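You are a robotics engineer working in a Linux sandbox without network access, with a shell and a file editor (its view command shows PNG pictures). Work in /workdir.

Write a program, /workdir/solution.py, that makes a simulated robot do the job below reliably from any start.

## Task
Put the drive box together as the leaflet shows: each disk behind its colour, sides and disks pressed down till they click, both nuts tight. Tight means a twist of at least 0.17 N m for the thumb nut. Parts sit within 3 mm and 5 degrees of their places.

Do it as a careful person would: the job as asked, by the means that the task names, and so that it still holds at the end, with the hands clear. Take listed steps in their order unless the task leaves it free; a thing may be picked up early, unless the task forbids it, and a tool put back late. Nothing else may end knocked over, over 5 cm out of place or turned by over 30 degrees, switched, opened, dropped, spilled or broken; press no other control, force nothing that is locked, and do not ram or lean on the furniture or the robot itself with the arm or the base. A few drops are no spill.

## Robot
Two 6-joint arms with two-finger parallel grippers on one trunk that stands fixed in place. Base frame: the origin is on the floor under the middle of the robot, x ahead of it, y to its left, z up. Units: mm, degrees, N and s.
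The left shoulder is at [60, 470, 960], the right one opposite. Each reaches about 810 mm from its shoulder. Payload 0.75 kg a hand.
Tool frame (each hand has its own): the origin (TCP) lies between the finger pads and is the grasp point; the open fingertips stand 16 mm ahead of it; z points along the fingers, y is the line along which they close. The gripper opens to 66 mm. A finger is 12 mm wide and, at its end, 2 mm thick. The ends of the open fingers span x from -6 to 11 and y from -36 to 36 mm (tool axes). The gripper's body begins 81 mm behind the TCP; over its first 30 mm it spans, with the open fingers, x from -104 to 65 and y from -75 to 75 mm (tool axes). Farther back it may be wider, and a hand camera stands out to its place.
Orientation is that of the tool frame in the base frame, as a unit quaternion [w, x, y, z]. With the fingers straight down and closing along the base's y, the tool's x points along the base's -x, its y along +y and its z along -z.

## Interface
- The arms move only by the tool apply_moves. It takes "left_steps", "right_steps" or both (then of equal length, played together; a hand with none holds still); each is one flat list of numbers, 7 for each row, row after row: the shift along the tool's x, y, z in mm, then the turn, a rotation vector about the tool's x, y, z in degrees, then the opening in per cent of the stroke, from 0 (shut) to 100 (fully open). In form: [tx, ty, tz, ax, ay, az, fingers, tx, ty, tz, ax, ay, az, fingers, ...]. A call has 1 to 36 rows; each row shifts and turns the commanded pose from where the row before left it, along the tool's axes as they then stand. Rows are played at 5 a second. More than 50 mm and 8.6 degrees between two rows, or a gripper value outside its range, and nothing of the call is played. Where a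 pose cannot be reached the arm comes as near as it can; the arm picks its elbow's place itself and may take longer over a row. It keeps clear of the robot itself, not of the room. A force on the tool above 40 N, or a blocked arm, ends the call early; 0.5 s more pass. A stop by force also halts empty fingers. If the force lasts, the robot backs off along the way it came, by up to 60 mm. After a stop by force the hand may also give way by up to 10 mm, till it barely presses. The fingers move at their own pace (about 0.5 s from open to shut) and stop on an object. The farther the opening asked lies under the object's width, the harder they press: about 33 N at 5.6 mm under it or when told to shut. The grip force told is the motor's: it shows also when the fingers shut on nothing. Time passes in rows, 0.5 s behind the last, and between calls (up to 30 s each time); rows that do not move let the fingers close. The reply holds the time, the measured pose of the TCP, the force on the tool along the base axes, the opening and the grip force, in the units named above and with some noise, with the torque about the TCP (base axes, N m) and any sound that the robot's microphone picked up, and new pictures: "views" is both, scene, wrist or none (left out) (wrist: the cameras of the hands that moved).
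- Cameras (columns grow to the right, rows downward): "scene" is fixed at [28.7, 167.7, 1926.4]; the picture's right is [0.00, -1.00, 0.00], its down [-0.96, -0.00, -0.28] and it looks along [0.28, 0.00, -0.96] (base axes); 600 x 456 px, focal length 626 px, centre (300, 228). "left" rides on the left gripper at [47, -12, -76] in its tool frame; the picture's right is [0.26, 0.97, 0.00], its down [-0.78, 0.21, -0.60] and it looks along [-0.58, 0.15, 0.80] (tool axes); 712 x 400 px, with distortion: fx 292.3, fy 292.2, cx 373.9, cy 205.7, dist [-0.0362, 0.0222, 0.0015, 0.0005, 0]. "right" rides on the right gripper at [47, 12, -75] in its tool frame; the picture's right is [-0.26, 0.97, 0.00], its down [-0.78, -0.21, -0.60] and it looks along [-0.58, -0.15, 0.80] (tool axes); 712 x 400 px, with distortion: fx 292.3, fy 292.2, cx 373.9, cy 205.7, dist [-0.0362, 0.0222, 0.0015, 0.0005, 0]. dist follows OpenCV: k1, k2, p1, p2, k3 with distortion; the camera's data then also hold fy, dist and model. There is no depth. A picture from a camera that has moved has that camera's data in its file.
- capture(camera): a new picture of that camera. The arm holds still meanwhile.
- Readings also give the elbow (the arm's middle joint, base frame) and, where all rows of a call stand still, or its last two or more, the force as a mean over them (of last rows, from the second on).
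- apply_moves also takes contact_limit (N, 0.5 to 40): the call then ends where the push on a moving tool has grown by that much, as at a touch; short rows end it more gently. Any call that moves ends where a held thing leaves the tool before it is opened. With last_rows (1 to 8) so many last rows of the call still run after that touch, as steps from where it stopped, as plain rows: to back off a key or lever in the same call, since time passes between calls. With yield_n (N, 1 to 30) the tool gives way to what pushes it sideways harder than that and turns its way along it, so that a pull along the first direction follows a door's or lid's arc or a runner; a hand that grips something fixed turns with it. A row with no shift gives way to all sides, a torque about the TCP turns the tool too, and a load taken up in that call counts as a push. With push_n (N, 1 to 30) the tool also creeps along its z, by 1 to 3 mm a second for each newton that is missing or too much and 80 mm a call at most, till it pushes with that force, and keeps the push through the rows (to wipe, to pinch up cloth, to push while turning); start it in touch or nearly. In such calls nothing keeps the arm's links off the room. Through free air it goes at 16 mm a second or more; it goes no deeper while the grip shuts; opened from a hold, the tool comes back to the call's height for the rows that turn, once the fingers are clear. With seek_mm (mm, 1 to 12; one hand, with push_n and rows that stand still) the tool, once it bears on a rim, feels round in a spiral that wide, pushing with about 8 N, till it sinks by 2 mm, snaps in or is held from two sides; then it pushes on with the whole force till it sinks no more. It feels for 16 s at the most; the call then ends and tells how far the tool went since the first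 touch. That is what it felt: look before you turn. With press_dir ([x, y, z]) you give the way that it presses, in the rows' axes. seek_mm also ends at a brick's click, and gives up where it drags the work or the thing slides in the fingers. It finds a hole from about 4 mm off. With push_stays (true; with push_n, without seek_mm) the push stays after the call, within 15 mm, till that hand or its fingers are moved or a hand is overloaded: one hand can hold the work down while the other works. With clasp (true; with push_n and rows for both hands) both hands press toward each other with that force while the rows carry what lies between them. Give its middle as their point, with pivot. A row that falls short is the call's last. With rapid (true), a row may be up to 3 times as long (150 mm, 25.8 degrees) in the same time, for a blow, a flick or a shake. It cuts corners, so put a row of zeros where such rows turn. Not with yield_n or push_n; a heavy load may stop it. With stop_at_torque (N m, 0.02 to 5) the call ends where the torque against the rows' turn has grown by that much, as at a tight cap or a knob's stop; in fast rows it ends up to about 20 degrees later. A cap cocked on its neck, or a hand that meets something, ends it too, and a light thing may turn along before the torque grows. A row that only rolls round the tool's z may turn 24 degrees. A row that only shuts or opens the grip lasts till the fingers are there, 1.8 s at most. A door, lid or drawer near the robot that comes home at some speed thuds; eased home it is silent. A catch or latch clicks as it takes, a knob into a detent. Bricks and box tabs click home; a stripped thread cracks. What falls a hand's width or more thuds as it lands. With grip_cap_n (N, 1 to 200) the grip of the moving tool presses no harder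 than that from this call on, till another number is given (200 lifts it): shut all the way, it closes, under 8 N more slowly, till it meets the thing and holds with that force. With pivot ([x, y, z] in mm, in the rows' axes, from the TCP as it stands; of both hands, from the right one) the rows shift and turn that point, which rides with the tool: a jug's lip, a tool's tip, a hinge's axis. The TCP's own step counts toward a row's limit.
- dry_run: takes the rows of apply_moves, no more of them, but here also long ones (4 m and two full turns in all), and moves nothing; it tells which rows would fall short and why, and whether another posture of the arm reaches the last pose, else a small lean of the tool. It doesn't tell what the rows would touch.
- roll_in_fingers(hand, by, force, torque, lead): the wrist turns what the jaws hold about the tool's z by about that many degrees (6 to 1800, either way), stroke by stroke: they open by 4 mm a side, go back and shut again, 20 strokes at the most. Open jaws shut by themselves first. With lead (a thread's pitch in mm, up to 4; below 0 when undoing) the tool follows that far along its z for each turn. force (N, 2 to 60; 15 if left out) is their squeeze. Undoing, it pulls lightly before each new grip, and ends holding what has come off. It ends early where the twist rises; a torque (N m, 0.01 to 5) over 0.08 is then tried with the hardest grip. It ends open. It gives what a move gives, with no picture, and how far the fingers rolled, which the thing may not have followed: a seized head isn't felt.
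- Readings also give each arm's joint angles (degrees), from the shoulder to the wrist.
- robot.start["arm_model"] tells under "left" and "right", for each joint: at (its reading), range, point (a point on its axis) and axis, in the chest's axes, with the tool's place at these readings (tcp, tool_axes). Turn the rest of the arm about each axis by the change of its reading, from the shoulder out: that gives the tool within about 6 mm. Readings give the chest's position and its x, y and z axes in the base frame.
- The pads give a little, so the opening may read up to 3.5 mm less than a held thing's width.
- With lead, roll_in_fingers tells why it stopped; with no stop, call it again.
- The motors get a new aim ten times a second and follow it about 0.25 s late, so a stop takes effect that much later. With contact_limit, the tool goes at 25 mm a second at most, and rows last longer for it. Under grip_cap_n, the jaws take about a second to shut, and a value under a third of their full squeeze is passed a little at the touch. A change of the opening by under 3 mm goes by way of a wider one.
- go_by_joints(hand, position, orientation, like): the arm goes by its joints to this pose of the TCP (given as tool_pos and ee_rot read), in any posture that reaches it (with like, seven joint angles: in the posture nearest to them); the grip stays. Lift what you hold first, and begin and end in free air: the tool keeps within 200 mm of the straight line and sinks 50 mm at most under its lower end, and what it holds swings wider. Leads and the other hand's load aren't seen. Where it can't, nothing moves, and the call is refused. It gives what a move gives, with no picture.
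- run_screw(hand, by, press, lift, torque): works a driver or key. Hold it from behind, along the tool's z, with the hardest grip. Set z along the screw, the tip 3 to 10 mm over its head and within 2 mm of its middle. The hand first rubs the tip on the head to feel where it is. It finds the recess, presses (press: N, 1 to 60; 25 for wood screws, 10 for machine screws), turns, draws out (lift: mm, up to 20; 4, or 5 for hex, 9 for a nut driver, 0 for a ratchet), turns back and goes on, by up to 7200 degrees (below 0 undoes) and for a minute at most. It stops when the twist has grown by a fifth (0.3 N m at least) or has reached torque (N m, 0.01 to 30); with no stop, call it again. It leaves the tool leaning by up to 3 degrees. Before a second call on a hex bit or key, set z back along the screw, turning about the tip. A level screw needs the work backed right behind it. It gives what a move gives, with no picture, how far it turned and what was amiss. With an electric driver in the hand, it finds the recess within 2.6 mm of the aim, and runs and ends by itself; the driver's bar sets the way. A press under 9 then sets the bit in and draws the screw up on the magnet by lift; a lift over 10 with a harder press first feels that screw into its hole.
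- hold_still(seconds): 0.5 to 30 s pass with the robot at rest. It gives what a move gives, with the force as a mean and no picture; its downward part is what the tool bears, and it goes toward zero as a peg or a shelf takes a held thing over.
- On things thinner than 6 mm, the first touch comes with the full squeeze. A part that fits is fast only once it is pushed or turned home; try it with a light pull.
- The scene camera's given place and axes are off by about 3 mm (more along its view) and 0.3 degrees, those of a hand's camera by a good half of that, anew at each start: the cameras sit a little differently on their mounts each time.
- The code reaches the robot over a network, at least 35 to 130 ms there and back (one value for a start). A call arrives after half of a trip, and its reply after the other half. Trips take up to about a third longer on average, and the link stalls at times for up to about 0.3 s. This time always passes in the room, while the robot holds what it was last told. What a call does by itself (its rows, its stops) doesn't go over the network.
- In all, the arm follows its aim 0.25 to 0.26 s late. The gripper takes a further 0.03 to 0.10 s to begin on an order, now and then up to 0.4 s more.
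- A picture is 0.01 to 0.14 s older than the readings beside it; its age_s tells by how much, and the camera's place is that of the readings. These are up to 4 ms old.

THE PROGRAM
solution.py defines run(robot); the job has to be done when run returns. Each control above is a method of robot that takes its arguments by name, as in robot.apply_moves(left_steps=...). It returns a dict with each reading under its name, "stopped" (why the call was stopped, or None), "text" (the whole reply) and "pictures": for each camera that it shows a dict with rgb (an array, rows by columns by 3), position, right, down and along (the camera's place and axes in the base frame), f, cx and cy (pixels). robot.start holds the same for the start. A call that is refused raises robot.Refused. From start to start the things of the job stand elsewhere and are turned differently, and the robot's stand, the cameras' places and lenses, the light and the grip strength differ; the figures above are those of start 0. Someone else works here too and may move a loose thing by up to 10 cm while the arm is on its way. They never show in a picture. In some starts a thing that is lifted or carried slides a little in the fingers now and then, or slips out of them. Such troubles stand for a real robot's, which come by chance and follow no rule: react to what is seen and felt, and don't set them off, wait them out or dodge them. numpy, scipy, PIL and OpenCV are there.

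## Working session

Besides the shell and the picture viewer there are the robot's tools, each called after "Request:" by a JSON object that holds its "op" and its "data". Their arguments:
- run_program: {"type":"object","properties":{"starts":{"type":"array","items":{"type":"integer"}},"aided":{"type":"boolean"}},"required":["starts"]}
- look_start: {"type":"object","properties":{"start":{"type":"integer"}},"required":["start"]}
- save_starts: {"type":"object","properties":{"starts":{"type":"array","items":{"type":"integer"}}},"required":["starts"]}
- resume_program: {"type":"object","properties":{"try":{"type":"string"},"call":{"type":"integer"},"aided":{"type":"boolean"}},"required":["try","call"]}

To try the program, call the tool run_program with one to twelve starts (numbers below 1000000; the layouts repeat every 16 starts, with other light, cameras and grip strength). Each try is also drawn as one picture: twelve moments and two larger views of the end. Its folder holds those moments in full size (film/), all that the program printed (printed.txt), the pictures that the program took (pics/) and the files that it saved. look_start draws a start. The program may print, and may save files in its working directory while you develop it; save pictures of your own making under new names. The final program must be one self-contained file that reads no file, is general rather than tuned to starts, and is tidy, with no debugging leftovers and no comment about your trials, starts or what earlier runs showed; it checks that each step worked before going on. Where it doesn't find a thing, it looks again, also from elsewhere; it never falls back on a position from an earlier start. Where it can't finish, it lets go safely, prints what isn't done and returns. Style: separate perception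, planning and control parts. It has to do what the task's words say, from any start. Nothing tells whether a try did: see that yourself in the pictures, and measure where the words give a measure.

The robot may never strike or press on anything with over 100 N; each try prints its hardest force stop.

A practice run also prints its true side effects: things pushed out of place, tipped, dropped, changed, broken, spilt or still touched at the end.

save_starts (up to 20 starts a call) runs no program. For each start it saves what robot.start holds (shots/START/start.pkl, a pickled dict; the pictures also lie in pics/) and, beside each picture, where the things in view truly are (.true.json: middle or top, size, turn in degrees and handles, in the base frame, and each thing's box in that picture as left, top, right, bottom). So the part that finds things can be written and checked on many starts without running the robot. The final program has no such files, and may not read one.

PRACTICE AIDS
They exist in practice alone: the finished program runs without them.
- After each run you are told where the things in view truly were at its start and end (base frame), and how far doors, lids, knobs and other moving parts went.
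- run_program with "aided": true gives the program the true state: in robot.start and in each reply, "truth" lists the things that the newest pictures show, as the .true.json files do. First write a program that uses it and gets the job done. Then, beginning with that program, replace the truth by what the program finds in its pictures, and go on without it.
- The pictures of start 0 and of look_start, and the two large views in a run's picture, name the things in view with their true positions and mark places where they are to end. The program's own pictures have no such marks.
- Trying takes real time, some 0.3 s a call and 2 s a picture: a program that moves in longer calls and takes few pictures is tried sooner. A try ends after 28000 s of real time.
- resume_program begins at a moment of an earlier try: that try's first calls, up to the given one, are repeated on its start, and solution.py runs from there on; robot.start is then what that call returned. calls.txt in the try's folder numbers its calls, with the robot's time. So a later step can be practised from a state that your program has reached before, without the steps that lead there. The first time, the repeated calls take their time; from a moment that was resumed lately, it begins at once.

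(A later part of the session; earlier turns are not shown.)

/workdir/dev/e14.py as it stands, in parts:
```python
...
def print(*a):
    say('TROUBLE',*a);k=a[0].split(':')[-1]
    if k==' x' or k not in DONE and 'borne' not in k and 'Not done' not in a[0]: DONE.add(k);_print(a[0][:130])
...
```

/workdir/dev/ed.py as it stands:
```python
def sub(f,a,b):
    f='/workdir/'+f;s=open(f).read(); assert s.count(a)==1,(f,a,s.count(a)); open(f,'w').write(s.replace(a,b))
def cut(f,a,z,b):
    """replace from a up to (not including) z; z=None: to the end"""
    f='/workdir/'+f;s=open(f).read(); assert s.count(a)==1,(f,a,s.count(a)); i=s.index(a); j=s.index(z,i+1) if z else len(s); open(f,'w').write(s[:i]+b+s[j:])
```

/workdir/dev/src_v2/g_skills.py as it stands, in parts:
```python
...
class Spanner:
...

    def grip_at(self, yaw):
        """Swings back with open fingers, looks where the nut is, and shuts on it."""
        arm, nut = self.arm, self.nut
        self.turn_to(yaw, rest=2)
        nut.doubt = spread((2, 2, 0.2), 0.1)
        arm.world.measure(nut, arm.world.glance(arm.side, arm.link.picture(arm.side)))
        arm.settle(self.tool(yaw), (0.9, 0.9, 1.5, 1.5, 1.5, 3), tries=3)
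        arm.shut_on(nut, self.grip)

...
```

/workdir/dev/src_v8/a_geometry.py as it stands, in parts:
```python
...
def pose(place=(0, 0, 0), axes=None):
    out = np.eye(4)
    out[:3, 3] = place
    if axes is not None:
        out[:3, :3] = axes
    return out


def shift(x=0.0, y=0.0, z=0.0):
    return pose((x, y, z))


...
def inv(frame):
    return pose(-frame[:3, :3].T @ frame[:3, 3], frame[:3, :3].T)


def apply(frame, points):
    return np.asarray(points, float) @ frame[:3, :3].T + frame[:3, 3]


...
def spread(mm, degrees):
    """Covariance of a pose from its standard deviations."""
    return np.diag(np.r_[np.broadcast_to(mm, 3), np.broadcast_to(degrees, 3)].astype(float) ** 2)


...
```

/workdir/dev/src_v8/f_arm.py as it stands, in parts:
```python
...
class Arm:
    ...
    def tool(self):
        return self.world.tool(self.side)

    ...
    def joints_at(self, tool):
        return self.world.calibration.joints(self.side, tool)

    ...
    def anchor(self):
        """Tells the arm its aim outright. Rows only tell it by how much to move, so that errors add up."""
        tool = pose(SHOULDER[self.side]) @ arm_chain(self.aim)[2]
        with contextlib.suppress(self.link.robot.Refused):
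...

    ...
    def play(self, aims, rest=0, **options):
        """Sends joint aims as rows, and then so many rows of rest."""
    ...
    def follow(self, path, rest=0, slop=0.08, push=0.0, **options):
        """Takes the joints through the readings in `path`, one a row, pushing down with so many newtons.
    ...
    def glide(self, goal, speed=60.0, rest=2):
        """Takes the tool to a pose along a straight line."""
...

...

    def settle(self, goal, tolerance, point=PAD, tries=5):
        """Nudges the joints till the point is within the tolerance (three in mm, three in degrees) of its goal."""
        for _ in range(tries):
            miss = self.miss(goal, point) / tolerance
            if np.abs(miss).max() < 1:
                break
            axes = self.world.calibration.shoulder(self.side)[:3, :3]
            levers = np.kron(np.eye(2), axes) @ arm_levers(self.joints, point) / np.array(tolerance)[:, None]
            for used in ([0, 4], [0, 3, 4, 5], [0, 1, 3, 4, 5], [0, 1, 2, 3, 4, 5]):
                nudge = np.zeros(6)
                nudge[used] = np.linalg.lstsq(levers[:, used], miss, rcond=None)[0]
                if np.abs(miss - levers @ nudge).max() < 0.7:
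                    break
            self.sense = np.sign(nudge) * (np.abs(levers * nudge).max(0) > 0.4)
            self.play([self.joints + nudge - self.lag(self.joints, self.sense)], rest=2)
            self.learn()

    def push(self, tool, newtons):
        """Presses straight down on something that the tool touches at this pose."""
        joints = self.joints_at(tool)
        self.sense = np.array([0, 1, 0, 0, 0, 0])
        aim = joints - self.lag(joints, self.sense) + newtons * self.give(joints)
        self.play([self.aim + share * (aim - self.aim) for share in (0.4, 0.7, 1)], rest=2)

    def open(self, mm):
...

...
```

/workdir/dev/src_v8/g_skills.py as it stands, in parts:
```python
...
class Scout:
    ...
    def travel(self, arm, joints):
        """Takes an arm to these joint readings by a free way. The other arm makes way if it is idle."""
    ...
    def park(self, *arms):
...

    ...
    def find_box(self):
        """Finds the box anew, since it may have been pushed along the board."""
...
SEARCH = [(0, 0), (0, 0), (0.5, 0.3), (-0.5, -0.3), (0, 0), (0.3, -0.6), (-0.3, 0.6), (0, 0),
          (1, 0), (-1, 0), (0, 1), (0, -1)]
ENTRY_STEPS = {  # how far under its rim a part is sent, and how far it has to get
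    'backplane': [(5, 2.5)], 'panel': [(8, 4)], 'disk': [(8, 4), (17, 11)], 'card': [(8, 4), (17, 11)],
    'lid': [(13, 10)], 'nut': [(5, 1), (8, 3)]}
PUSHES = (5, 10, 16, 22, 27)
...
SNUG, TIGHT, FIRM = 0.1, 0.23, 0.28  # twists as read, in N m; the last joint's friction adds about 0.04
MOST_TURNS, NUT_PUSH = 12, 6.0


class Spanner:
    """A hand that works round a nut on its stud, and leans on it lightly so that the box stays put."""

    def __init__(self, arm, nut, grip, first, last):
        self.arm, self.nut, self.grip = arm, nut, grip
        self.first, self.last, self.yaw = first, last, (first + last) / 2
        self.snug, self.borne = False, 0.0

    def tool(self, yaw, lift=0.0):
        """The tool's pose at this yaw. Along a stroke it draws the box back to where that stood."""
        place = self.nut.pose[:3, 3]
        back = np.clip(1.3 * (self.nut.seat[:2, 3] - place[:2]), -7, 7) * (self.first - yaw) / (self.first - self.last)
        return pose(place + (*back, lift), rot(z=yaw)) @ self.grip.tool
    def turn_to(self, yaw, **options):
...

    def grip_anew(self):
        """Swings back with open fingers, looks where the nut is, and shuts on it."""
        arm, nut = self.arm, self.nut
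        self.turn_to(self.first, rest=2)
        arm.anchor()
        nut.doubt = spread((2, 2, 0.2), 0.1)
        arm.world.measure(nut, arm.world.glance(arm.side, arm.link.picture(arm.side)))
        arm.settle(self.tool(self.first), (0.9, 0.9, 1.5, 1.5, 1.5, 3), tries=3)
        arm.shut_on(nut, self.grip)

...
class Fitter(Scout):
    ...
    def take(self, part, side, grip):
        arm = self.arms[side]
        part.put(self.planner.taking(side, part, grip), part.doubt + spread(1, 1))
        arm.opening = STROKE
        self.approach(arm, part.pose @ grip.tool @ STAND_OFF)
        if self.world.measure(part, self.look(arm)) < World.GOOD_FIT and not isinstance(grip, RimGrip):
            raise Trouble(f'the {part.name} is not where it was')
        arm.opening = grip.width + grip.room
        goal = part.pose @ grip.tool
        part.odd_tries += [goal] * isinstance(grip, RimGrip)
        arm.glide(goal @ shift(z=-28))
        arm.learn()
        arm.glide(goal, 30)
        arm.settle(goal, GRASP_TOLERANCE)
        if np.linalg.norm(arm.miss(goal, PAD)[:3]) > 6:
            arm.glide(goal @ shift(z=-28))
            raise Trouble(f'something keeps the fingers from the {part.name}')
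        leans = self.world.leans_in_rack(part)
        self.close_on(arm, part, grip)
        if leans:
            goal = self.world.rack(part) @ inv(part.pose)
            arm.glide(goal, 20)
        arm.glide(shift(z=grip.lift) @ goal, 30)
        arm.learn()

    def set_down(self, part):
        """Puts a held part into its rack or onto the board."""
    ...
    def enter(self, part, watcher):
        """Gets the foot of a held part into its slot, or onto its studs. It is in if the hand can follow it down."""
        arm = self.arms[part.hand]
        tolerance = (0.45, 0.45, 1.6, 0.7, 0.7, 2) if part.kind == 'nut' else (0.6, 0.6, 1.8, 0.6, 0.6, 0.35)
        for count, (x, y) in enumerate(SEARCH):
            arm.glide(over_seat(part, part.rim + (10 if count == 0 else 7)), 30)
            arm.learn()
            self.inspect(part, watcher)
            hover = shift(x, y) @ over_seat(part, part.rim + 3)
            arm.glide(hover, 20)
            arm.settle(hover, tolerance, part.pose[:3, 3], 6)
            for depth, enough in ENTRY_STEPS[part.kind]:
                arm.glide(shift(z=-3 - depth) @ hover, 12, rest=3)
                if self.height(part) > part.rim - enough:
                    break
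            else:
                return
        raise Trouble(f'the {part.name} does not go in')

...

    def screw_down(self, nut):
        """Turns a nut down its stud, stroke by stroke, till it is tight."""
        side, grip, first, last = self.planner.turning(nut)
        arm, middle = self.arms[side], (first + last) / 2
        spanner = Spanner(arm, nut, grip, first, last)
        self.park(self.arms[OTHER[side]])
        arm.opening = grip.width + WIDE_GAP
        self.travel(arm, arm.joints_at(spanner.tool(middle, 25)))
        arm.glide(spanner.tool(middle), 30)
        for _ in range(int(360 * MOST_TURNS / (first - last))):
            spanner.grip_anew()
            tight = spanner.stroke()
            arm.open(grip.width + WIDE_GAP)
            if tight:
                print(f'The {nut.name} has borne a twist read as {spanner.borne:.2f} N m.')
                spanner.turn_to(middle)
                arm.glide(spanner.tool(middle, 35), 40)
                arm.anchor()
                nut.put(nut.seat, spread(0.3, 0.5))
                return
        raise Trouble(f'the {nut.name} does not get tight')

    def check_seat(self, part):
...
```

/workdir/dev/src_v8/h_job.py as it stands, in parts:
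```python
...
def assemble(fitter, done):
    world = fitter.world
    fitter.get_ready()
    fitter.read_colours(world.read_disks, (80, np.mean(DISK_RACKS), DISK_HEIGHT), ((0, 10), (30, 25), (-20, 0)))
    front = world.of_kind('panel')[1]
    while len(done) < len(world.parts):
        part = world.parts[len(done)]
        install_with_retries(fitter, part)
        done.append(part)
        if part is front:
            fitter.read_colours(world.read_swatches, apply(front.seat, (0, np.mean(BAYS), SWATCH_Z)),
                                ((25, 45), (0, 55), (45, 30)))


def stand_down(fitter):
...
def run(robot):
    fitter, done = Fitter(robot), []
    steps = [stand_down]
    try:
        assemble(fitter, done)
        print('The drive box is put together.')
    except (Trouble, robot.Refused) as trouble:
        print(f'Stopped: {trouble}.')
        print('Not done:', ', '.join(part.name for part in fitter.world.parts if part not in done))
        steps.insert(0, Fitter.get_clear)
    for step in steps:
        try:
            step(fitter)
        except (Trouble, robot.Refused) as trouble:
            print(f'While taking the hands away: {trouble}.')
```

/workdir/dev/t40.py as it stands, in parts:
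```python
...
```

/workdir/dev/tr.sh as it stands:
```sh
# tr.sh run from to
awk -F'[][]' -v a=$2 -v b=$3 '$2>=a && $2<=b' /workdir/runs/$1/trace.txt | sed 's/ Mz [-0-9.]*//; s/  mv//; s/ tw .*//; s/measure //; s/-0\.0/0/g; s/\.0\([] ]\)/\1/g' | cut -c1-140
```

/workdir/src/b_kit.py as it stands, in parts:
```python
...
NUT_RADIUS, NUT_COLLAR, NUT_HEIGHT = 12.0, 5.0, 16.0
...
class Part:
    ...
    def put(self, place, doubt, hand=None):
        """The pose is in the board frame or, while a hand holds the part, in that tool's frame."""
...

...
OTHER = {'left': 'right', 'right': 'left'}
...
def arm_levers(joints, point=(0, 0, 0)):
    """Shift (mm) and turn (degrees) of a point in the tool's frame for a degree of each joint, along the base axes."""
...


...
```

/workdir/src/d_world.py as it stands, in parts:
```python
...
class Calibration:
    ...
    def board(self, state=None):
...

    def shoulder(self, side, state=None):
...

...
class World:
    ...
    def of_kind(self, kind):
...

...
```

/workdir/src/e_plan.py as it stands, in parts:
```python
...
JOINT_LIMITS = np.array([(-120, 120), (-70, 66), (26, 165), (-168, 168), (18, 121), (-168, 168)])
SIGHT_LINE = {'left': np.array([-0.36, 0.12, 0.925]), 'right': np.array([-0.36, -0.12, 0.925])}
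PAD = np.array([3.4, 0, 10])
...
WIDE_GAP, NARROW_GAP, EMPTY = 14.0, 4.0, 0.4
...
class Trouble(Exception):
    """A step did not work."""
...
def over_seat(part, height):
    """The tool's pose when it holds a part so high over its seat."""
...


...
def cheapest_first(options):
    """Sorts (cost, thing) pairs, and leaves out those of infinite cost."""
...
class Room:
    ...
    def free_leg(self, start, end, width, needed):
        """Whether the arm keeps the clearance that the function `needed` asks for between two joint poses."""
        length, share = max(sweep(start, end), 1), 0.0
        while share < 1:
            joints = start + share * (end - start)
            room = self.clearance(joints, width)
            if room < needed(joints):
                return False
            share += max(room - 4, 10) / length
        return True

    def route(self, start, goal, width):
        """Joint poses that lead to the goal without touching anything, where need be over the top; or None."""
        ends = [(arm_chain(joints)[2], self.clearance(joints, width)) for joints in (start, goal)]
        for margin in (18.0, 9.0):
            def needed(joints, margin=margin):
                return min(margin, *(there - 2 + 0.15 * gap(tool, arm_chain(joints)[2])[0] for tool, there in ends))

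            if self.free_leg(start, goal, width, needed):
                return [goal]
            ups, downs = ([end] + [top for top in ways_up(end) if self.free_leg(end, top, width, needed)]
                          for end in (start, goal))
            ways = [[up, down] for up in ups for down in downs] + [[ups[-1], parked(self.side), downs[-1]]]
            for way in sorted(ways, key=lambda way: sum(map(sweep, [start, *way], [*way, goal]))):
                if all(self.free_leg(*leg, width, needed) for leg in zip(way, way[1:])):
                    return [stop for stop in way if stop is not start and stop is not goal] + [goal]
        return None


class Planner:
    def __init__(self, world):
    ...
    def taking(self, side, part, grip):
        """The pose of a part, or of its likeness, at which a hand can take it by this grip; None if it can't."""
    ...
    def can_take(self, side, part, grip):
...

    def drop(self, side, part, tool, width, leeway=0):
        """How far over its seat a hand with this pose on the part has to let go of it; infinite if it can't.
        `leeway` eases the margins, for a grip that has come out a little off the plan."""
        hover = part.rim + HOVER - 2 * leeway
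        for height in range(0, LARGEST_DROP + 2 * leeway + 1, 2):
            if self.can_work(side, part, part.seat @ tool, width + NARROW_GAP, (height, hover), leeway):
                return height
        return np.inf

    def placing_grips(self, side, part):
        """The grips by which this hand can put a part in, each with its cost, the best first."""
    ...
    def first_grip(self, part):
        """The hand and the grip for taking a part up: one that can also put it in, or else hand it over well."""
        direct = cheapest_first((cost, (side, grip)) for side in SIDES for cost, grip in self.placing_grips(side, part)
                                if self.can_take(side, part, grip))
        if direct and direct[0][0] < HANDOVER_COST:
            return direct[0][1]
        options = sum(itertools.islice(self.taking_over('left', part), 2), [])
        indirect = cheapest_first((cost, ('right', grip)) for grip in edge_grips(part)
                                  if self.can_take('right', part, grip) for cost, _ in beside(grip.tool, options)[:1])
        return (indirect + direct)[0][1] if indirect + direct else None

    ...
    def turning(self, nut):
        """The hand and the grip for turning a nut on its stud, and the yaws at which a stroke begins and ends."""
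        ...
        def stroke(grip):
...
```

```bash
cd /workdir; for r in 045_start708 045_start711 024_start402 024_start405 024_start415; do grep "measure right nut l" runs/$r/trace.txt | sed 's/.*off \[//; s/\].*//' | awk '$3<9 && $3>-9 {printf "(%s %s) ",$1,$2}'; echo; done;  sh dev/tr.sh 045_start708 700 722; grep -A14 "^\[820\]" runs/045_start708/trace.txt | cut -c1-100 | tail -13
```

```text
(-0.8 -0.7) (-0.9 -0.8) (-1.2 -1.2) (-1.1 -1.3) (-1.8 -2.1) (-1.8 -2.2) (-2.7 -3.6) (-3.6 -4.9) (-3.5 -5.0) (-3.4 -5.0) (-3.8 -5.5) (-4.1 -6.1) (-4.2 -6.2) (-4.3 -6.6) (-4.2 -6.8) (-4.1 -6.6) (-4.1 -6.5) (0.0 0.0) 
(-1.4 -0.5) (-1.3 -0.8) (-1.8 -1.6) (-1.7 -1.4) (-1.9 -1.9) (-1.8 -1.9) (-2.0 -1.9) (-2.0 -1.6) (-1.8 -1.3) (-1.9 -1.6) (-1.8 -1.9) (-1.9 -1.9) (-1.9 -2.0) (-2.2 -2.5) (-2.3 -2.4) (-2.4 -2.8) (-2.4 -2.7) (0.0 0.0) 
(-0.3 0.3) (-1.0 -0.9) (-2.3 -2.8) (-2.1 -3.0) (-2.6 -3.7) (-2.6 -3.6) (-2.7 -3.9) (-2.9 -4.2) (-2.9 -4.5) (-3.0 -4.4) (-2.8 -4.4) (-2.6 -4.2) (-2.6 -4.0) (-2.9 -4.8) (-2.9 -5.1) (-3.3 -5.9) (-3.6 -6.0) (0.0 0.0) 
(-1.4 -0.3) (-1.2 -0.4) (-1.3 -0.6) (-1.3 -0.6) (-1.1 -0.8) (-1.6 -1.4) (-1.8 -1.6) (-1.6 -1.4) (-1.7 -1.4) (-1.5 -1.4) (-1.5 -1.4) (-1.8 -1.8) (-1.9 -2.0) (-1.7 -1.9) (-2.3 -2.7) (-2.8 -3.7) (-3.1 -4.1) (-3.2 -4.8) (-4.1 -5.4) (-3.9 -5.9) (-3.9 -6.0) (-3.7 -5.6) (0.0 0.0) 
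(0.2 -0.2) (-0.1 -0.5) (-0.1 -0.3) (-0.3 -1.1) (-0.5 -1.3) (-0.8 -1.9) (-1.1 -2.2) (-1.4 -2.5) (-1.3 -2.2) (-1.4 -2.5) (-1.2 -2.5) (-1.6 -3.2) (-1.5 -3.5) (-1.5 -3.5) (-1.2 -3.4) (-1.5 -3.3) (-1.4 -3.5) (0.0 0.0) 
[700] l tip [0.1 -99.2 138] w 22.8 F [0 -1 0]
[701] l tip [-1.3 -100.9 138] w 22.8 F [-13 10 6]
[702] l tip [-1.6 -100.6 131] w 37.6 F [-12 10 0]
[703] l tip [1.1 -98.6 139.4] w 37.6 F [-8 13 -1]
[704] NOTE anchor [0 0.7 -1.4 0.1 0.8 0]
[705] right nut l 705 0.99 95 step [-0.1 -0.1 0.1 0 0 0] off [-0.9 -0.8 5.6 0 0 0] ([1.2 -0.1 -1.1] 0)
[706] l tip [0.7 -100.1 141.1] w 37.6 F [-6 9 -2]
[707] l tip [0 -98.7 137] w 37.6 F [-8 12 -1]
[708] l tip [-0.4 -99.2 137] w 22.4 F [-6 9 0]
[709] l tip [-1.9 -101.2 136.9] w 21.2 F [-11 10 5]
[710] l tip [-2.2 -100.6 131] w 38.4 F [-6 6 2]
[711] l tip [1.2 -98.9 139.3] w 38.4 F [-9 12 -2]
[713] right nut l 713 0.99 94 step [-0.3 -0.3 -0.1 0 0 0] off [-1.2 -1.2 5.3 0 0 0] ([2.4 -0.1 -0.8] 0)
[714] l tip [0.5 -98.9 138.6] w 38.4 F [0 0 -1]
[715] l tip [0.3 -99.4 138.6] w 21.6 F [7 -10 1]
[716] l tip [-2.2 -102 138.6] w 21.2 F [-12 10 7]
[717] l tip [-1.3 -100.8 130.7] w 38.4 F [3 -3 5]
[718] l tip [0.4 -99.4 139.5] w 38.4 F [-9 12 -2]
[720] right nut l 720 0.97 94 step [0.1 -0.1 0 0 0 0] off [-1.1 -1.3 5 0 0 0] ([2.4 0 -1.6] 0)
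[721] l tip [-0.8 -99.9 139] w 38.4 F [-3 4 -1]
[722] l tip [0.7 -99.8 138.6] w 38.4 F [4 -6 0]
[822] STOPPED stopped in row 6 (left hand): the torque grew by the amount asked; the commanded pose 
[822]  mv l tip [-6.3 -101.8 133.5] w 21.2 F [-4 6 -5] Mz -0.15 tw -0.08 g 32.6
[823]  mv l tip [-6.0 -101.9 133.4] w 21.2 F [-4 3 10] Mz 0.19 tw 0.13 g 33.1
[824]  mv l tip [-6.0 -102.0 133.4] w 21.2 F [-1 -2 14] Mz 0.26 tw 0.18 g 33.4
[825]  mv l tip [-6.2 -102.0 133.2] w 21.2 F [6 -9 6] Mz 0.24 tw 0.19 g 33.0
[826]  mv l tip [-6.1 -102.1 133.1] w 21.2 F [2 -6 13] Mz 0.25 tw 0.17 g 32.8
[827]  mv l tip [-6.1 -102.3 133.4] w 21.2 F [-1 -2 11] Mz 0.31 tw 0.22 g 33.1
[828]  mv l tip [-6.1 -102.4 133.4] w 21.2 F [-1 1 10] Mz 0.29 tw 0.29 g 33.0
[829]  mv l tip [-6.1 -102.4 133.4] w 21.2 F [-5 5 10] Mz 0.28 tw 0.28 g 33.3
[830]  mv l tip [-6.2 -102.5 133.3] w 21.2 F [0 -2 12] Mz 0.38 tw 0.34 g 33.4
[831]  mv l tip [-5.3 -100.3 130.1] w 38.4 F [0 0 5] Mz 0.01 tw 0.01 g 0.0
[831] TROUBLE The right nut has borne a twist read as 0.28 N m.
[832]  mv l tip [-4.8 -100.7 130.8] w 38.4 F [-5 5 -2] Mz 0.01 tw 0.01 g 0.1
```

```bash
cd /workdir; python3 - <<'E'
exec(open('/workdir/dev/ed.py').read())
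sub('src/f_arm.py','''    def settle(self, goal, tolerance, point=PAD, tries=5):
        """Nudges the joints till the point is within the tolerance (three in mm, three in degrees) of its goal."""
        for _ in range(tries):
            miss = self.miss(goal, point) / tolerance
            if np.abs(miss).max() < 1:
                break
            axes = self.world.calibration.shoulder(self.side)[:3, :3]
            levers = np.kron(np.eye(2), axes) @ arm_levers(self.joints, point) / np.array(tolerance)[:, None]
''','''    def settle(self, goal, tolerance, point=PAD, tries=2):
        """Nudges the joints till the point is within the tolerance (three in mm, three in degrees) of its goal.
        Loaded joints move by jerks, so after so many tries the tolerance widens with each further one."""
        for widening in [1] * tries + [1.3, 1.7, 2.2, 3, 4]:
            allowed = widening * np.array(tolerance)
            miss = self.miss(goal, point) / allowed
            if np.abs(miss).max() < 1:
                break
            axes = self.world.calibration.shoulder(self.side)[:3, :3]
            levers = np.kron(np.eye(2), axes) @ arm_levers(self.joints, point) / allowed[:, None]
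''')
sub('src/f_arm.py','''        """Presses straight down on something that the tool touches at this pose."""
        joints = self.joints_at(tool)
        self.sense = np.array([0, 1, 0, 0, 0, 0])
''','''        """Presses straight down on something that the tool touches at this pose; below zero, it pulls straight up."""
        joints = self.joints_at(tool)
        self.sense = np.array([0, -1 if newtons < 0 else 1, 0, 0, 0, 0])
''')
sub('src/g_skills.py',"(0.9, 0.9, 1.5, 1.5, 1.5, 3), tries=3)","(0.9, 0.9, 1.5, 1.5, 1.5, 3))")
sub('src/g_skills.py',"arm.settle(hover, tolerance, part.pose[:3, 3], 6)","arm.settle(hover, tolerance, part.pose[:3, 3], 5)")
sub('src/g_skills.py','''            arm.glide(goal, 20)
        arm.glide(shift(z=grip.lift) @ goal, 30)
''','''            arm.glide(goal, 20)
        if part.kind == 'nut':
            arm.push(arm.tool, -NUT_PULL)
        arm.glide(shift(z=grip.lift) @ goal, 30)
''')
sub('src/g_skills.py',"MOST_TURNS, NUT_PUSH = 12, 6.0\n","MOST_TURNS, NUT_PUSH, NUT_PULL = 12, 6.0, 4.0\nBOX_TOLERANCE = 1.6\n")
sub('src/g_skills.py','''          (1, 0), (-1, 0), (0, 1), (0, -1)]
''','''          (1, 0), (-1, 0), (0, 1), (0, -1)]
NUT_SEARCH = [(-0.2, 0), (-1.2, 0), (0, 0), (-2.2, 0), (-1, 0.8), (-1, -0.8), (1, 0), (-3, 0),
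              (0, 1.2), (0, -1.2), (2, 0), (-2, 0)]  # along the seat's x, which points away from the arm
''')
sub('src/g_skills.py',"        for count, (x, y) in enumerate(SEARCH):\n","        for count, (x, y) in enumerate(NUT_SEARCH if part.kind == 'nut' else SEARCH):\n")
sub('src/g_skills.py',"hover = shift(x, y) @ over_seat(part, part.rim + 3)","hover = part.seat @ shift(x, y, part.rim + 3) @ inv(part.pose)")
sub('src/g_skills.py','''    def screw_down(self, nut):
        """Turns a nut down its stud, stroke by stroke, till it is tight."""
        side, grip, first, last = self.planner.turning(nut)
        arm, middle = self.arms[side], (first + last) / 2
        spanner = Spanner(arm, nut, grip, first, last)
        self.park(self.arms[OTHER[side]])
        arm.opening = grip.width + WIDE_GAP
        self.travel(arm, arm.joints_at(spanner.tool(middle, 25)))
        arm.glide(spanner.tool(middle), 30)
        for _ in range(int(360 * MOST_TURNS / (first - last))):
            spanner.grip_anew()
            tight = spanner.stroke()
            arm.open(grip.width + WIDE_GAP)
            if tight:
                print(f'The {nut.name} has borne a twist read as {spanner.borne:.2f} N m.')
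                spanner.turn_to(middle)
                arm.glide(spanner.tool(middle, 35), 40)
                arm.anchor()
                nut.put(nut.seat, spread(0.3, 0.5))
                return
        raise Trouble(f'the {nut.name} does not get tight')
''','''    def straddle(self, nut):
        """Brings a hand's open fingers round a nut on its stud."""
        side, *plan = self.planner.turning(nut)
        arm, spanner = self.arms[side], Spanner(self.arms[side], nut, *plan)
        self.park(self.arms[OTHER[side]])
        arm.opening = spanner.OPENING
        self.travel(arm, arm.joints_at(spanner.tool(spanner.middle, 25)))
        arm.glide(spanner.tool(spanner.middle), 30)
        return spanner

    def screw_down(self, nut):
        """Turns a nut down its stud, stroke by stroke, till it is tight."""
        spanner = self.straddle(nut)
        for _ in range(int(360 * MOST_TURNS / (spanner.first - spanner.last))):
            spanner.grip_at(spanner.first)
            tight = spanner.stroke()
            spanner.arm.open(spanner.OPENING)
            if tight:
                print(f'The {nut.name} has borne a twist read as {spanner.borne:.2f} N m.')
                spanner.withdraw()
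                return
        raise Trouble(f'the {nut.name} does not get tight')

    def put_box_back(self):
        """Turning the nuts can drag the box along the board. This slides it back by them, one end at a time."""
        for _ in range(4):
            ways = [(apply(self.world.board.pose, nut.seat[:3, 3]) - nut.seat[:3, 3], nut)
                    for nut in self.world.of_kind('nut')]
            way, nut = max(ways, key=lambda each: np.hypot(*each[0][:2]))
            if np.hypot(*way[:2]) < BOX_TOLERANCE:
                return
            spanner = self.straddle(nut)
            spanner.grip_at(spanner.middle)
            spanner.drag(way[:2])
            spanner.arm.open(spanner.OPENING)
            spanner.withdraw()
            self.find_box()
''')
sub('src/g_skills.py','''    """A hand that works round a nut on its stud, and leans on it lightly so that the box stays put."""

''','''    """A hand that works round a nut on its stud, and leans on it lightly so that the box stays put."""
    OPENING = 2 * NUT_RADIUS + WIDE_GAP

''')
sub('src/g_skills.py','''        self.first, self.last, self.yaw = first, last, (first + last) / 2
        self.snug, self.borne = False, 0.0
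''','''        self.first, self.last, self.middle = first, last, (first + last) / 2
        self.yaw, self.snug, self.borne = self.middle, False, 0.0
''')
sub('src/g_skills.py','''    def grip_anew(self):
        """Swings back with open fingers, looks where the nut is, and shuts on it."""
        arm, nut = self.arm, self.nut
        self.turn_to(self.first, rest=2)
''','''    def grip_at(self, yaw):
        """Swings round with open fingers, looks where the nut is, and shuts on it."""
        arm, nut = self.arm, self.nut
        self.turn_to(yaw, rest=2)
''')
sub('src/g_skills.py',"arm.settle(self.tool(self.first), (0.9","arm.settle(self.tool(yaw), (0.9")
sub('src/g_skills.py','''                return True
        return False


class Fitter''','''                return True
        return False

    def drag(self, way):
        """Slides the box by the gripped nut, pulling a little harder each time till the hand has come that far."""
        arm, length = self.arm, np.hypot(*way)
        start, along = arm.tool, np.r_[way / length, 0]
        for lead in np.arange(1.5, length + 15, 1.5):
            arm.play([arm.aim + arm.joints_at(pose(1.5 * along) @ start) - arm.joints_at(start)], rest=2)
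            if -arm.miss(start, PAD)[:3] @ along > length:
                break

    def withdraw(self):
        """Takes the open fingers away from a nut that is down."""
        self.turn_to(self.middle)
        self.arm.glide(self.tool(self.middle, 35), 40)
        self.arm.anchor()
        self.nut.put(self.nut.seat, spread(0.3, 0.5))


class Fitter''')
sub('src/e_plan.py','''        direct = cheapest_first((cost, (side, grip)) for side in SIDES for cost, grip in self.placing_grips(side, part)
                                if self.can_take(side, part, grip))
''','''        direct = cheapest_first((cost + self.strain(side, part, grip), (side, grip))
                                for side in SIDES for cost, grip in self.placing_grips(side, part))
''')
sub('src/e_plan.py','''    def drop(self, side''','''    def strain(self, side, part, grip):
        """A cost for taking a part with a stretched arm, which moves less exactly; infinite if it can't be taken."""
        place = self.taking(side, part, grip)
        if place is None:
            return np.inf
        return 2 * max(EASY_ELBOW - self.calibration.joints(side, place @ grip.tool)[2], 0)

    def drop(self, side''')
sub('src/e_plan.py',"SIGHT_LINE = {","EASY_ELBOW = 48\nSIGHT_LINE = {")
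E
python3 dev/t40.py
```

```text
0 [420. 225.] back l0 121,119>99 | rear l0 116,112>88 | fron l0 118,114>104 | disk l15 51,45>104 | disk l25 47,41>108 | disk l40 45,40>115 | disk r50 85,84>11 | cont l0 66,62>78 | filt l10 60,55>105 | fan r40 97,95>11 | lid l0 118,117>92 | left l0 87,86>104 | righ l0 63,62>72
1 [420. 125.] back l0 102,100>80 | rear l0 107,103>69 | fron l0 112,108>86 | disk l45 41,36>110 | disk r50 89,88>11 | disk r50 99,98>11 | disk r50 108,106>11 | cont l20 41,33>71 | filt r40 107,105>11 | fan r60 125,125>61 | lid l0 97,96>72 | left l0 50,48>92 | righ l20 54,53>72
2 [470. 125.] back l0 93,92>67 | rear l0 96,92>51 | fron l0 101,97>74 | disk r50 68,66>11 | disk r50 80,79>11 | disk r50 90,89>11 | disk r50 99,98>11 | cont l40 48,44>78 | filt r40 101,99>11 | fan r70 121,122>58 | lid l0 91,90>57 | left l8 49,47>88 | righ l28 52,52>71
5 [520. 125.] back l0 83,82>48 | rear l10 92,89>38 | fron l0 88,84>59 | disk r50 54,52>11 | disk r50 68,67>11 | disk r50 79,78>11 | disk r50 89,87>11 | cont r70 90,91>27 | filt r65 102,103>11 | fan r50 111,111>26 | lid l0 87,86>31 | left l12 48,46>79 | righ l36 48,48>69
8 [520. 175.] back l0 94,92>62 | rear l0 88,84>43 | fron l0 91,87>71 | disk l50 40,37>108 | disk r50 51,49>11 | disk r50 66,64>11 | disk r50 78,76>11 | cont l25 45,38>66 | filt r40 81,79>11 | fan r70 105,106>11 | lid l0 90,89>52 | left l0 46,44>71 | righ l24 52,51>65
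9 [470. 175.] back l0 104,102>78 | rear l0 101,97>65 | fron l0 104,101>85 | disk l45 50,46>111 | disk r50 65,63>11 | disk r50 78,76>11 | disk r50 88,87>11 | cont l15 48,42>68 | filt l35 44,39>107 | fan r60 110,110>11 | lid l0 112,111>70 | left l0 61,59>86 | righ l12 48,46>62
11 [370. 125.] back l0 109,107>91 | rear l0 117,113>82 | fron l0 123,119>96 | disk l35 47,42>110 | disk r50 97,95>11 | disk r50 106,105>11 | disk r50 115,114>24 | cont l15 48,42>76 | filt l35 34,26>115 | fan r40 125,122>53 | lid l0 144,142>83 | left l0 50,48>102 | righ l20 48,47>82
13 [470. 225.] back l0 112,111>87 | rear l0 105,101>74 | fron l0 107,103>93 | disk l25 46,40>102 | disk l40 48,44>111 | disk r50 62,60>11 | disk r50 76,74>11 | cont l0 52,46>64 | filt l15 51,46>98 | fan r45 94,93>11 | lid l0 105,103>79 | left l0 84,83>92 | righ l0 52,50>57
```

```bash
cd /workdir; python3 - <<'E'
exec(open('/workdir/dev/ed.py').read())
cut('src/g_skills.py','        arm, length = self.arm, np.hypot(*way)\n','    def withdraw','''        arm, length = self.arm, np.hypot(*way)
        start, along = arm.tool, np.r_[way / length, 0]
        step = arm.joints_at(pose(1.5 * along) @ start) - arm.joints_at(start)
        for _ in range(int(length / 1.5) + 12):
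            arm.play([arm.aim + step], rest=2)
            if -arm.miss(start, PAD)[:3] @ along > length:
                break
        arm.follow([arm.joints], rest=2)

''')
sub('src/h_job.py','''                                ((25, 45), (0, 55), (45, 30)))
''','''                                ((25, 45), (0, 55), (45, 30)))
    fitter.put_box_back()
''')
sub('src/h_job.py','''        print('Not done:', ', '.join(part.name for part in fitter.world.parts if part not in done))
''','''        missing = [part.name for part in fitter.world.parts if part not in done]
        print('Not done:', ', '.join(missing) or 'sliding the box back to where it stood')
''')
E
sh dev/mk.sh full; (timeout 500 python3 t2.py 0 0 5 13 > /tmp/t2a.txt 2>&1 &) ; timeout 500 python3 t2.py 0 2 8 1 > /tmp/t2b.txt 2>&1; sleep 20; cat /tmp/t2a.txt /tmp/t2b.txt | grep -v borne
```

```text
== 0 [420. 225.]
left nut left 0 280.0
right nut left 0 280.0
365 596.0 54
== 5 [520. 125.]
left nut left 0 280.0
right nut left 32 110.0
446 704.0 71
== 13 [470. 225.]
left nut left 0 280.0
right nut left 0 280.0
368 564.8 47
== 2 [470. 125.]
left nut left 0 280.0
right nut left 20 130.0
393 618.0 68
== 8 [520. 175.]
left nut left 0 280.0
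right nut left 20 130.0
392 597.6 59
== 1 [420. 125.]
left nut left 0 280.0
right nut left 0 280.0
384 584.8 64
```

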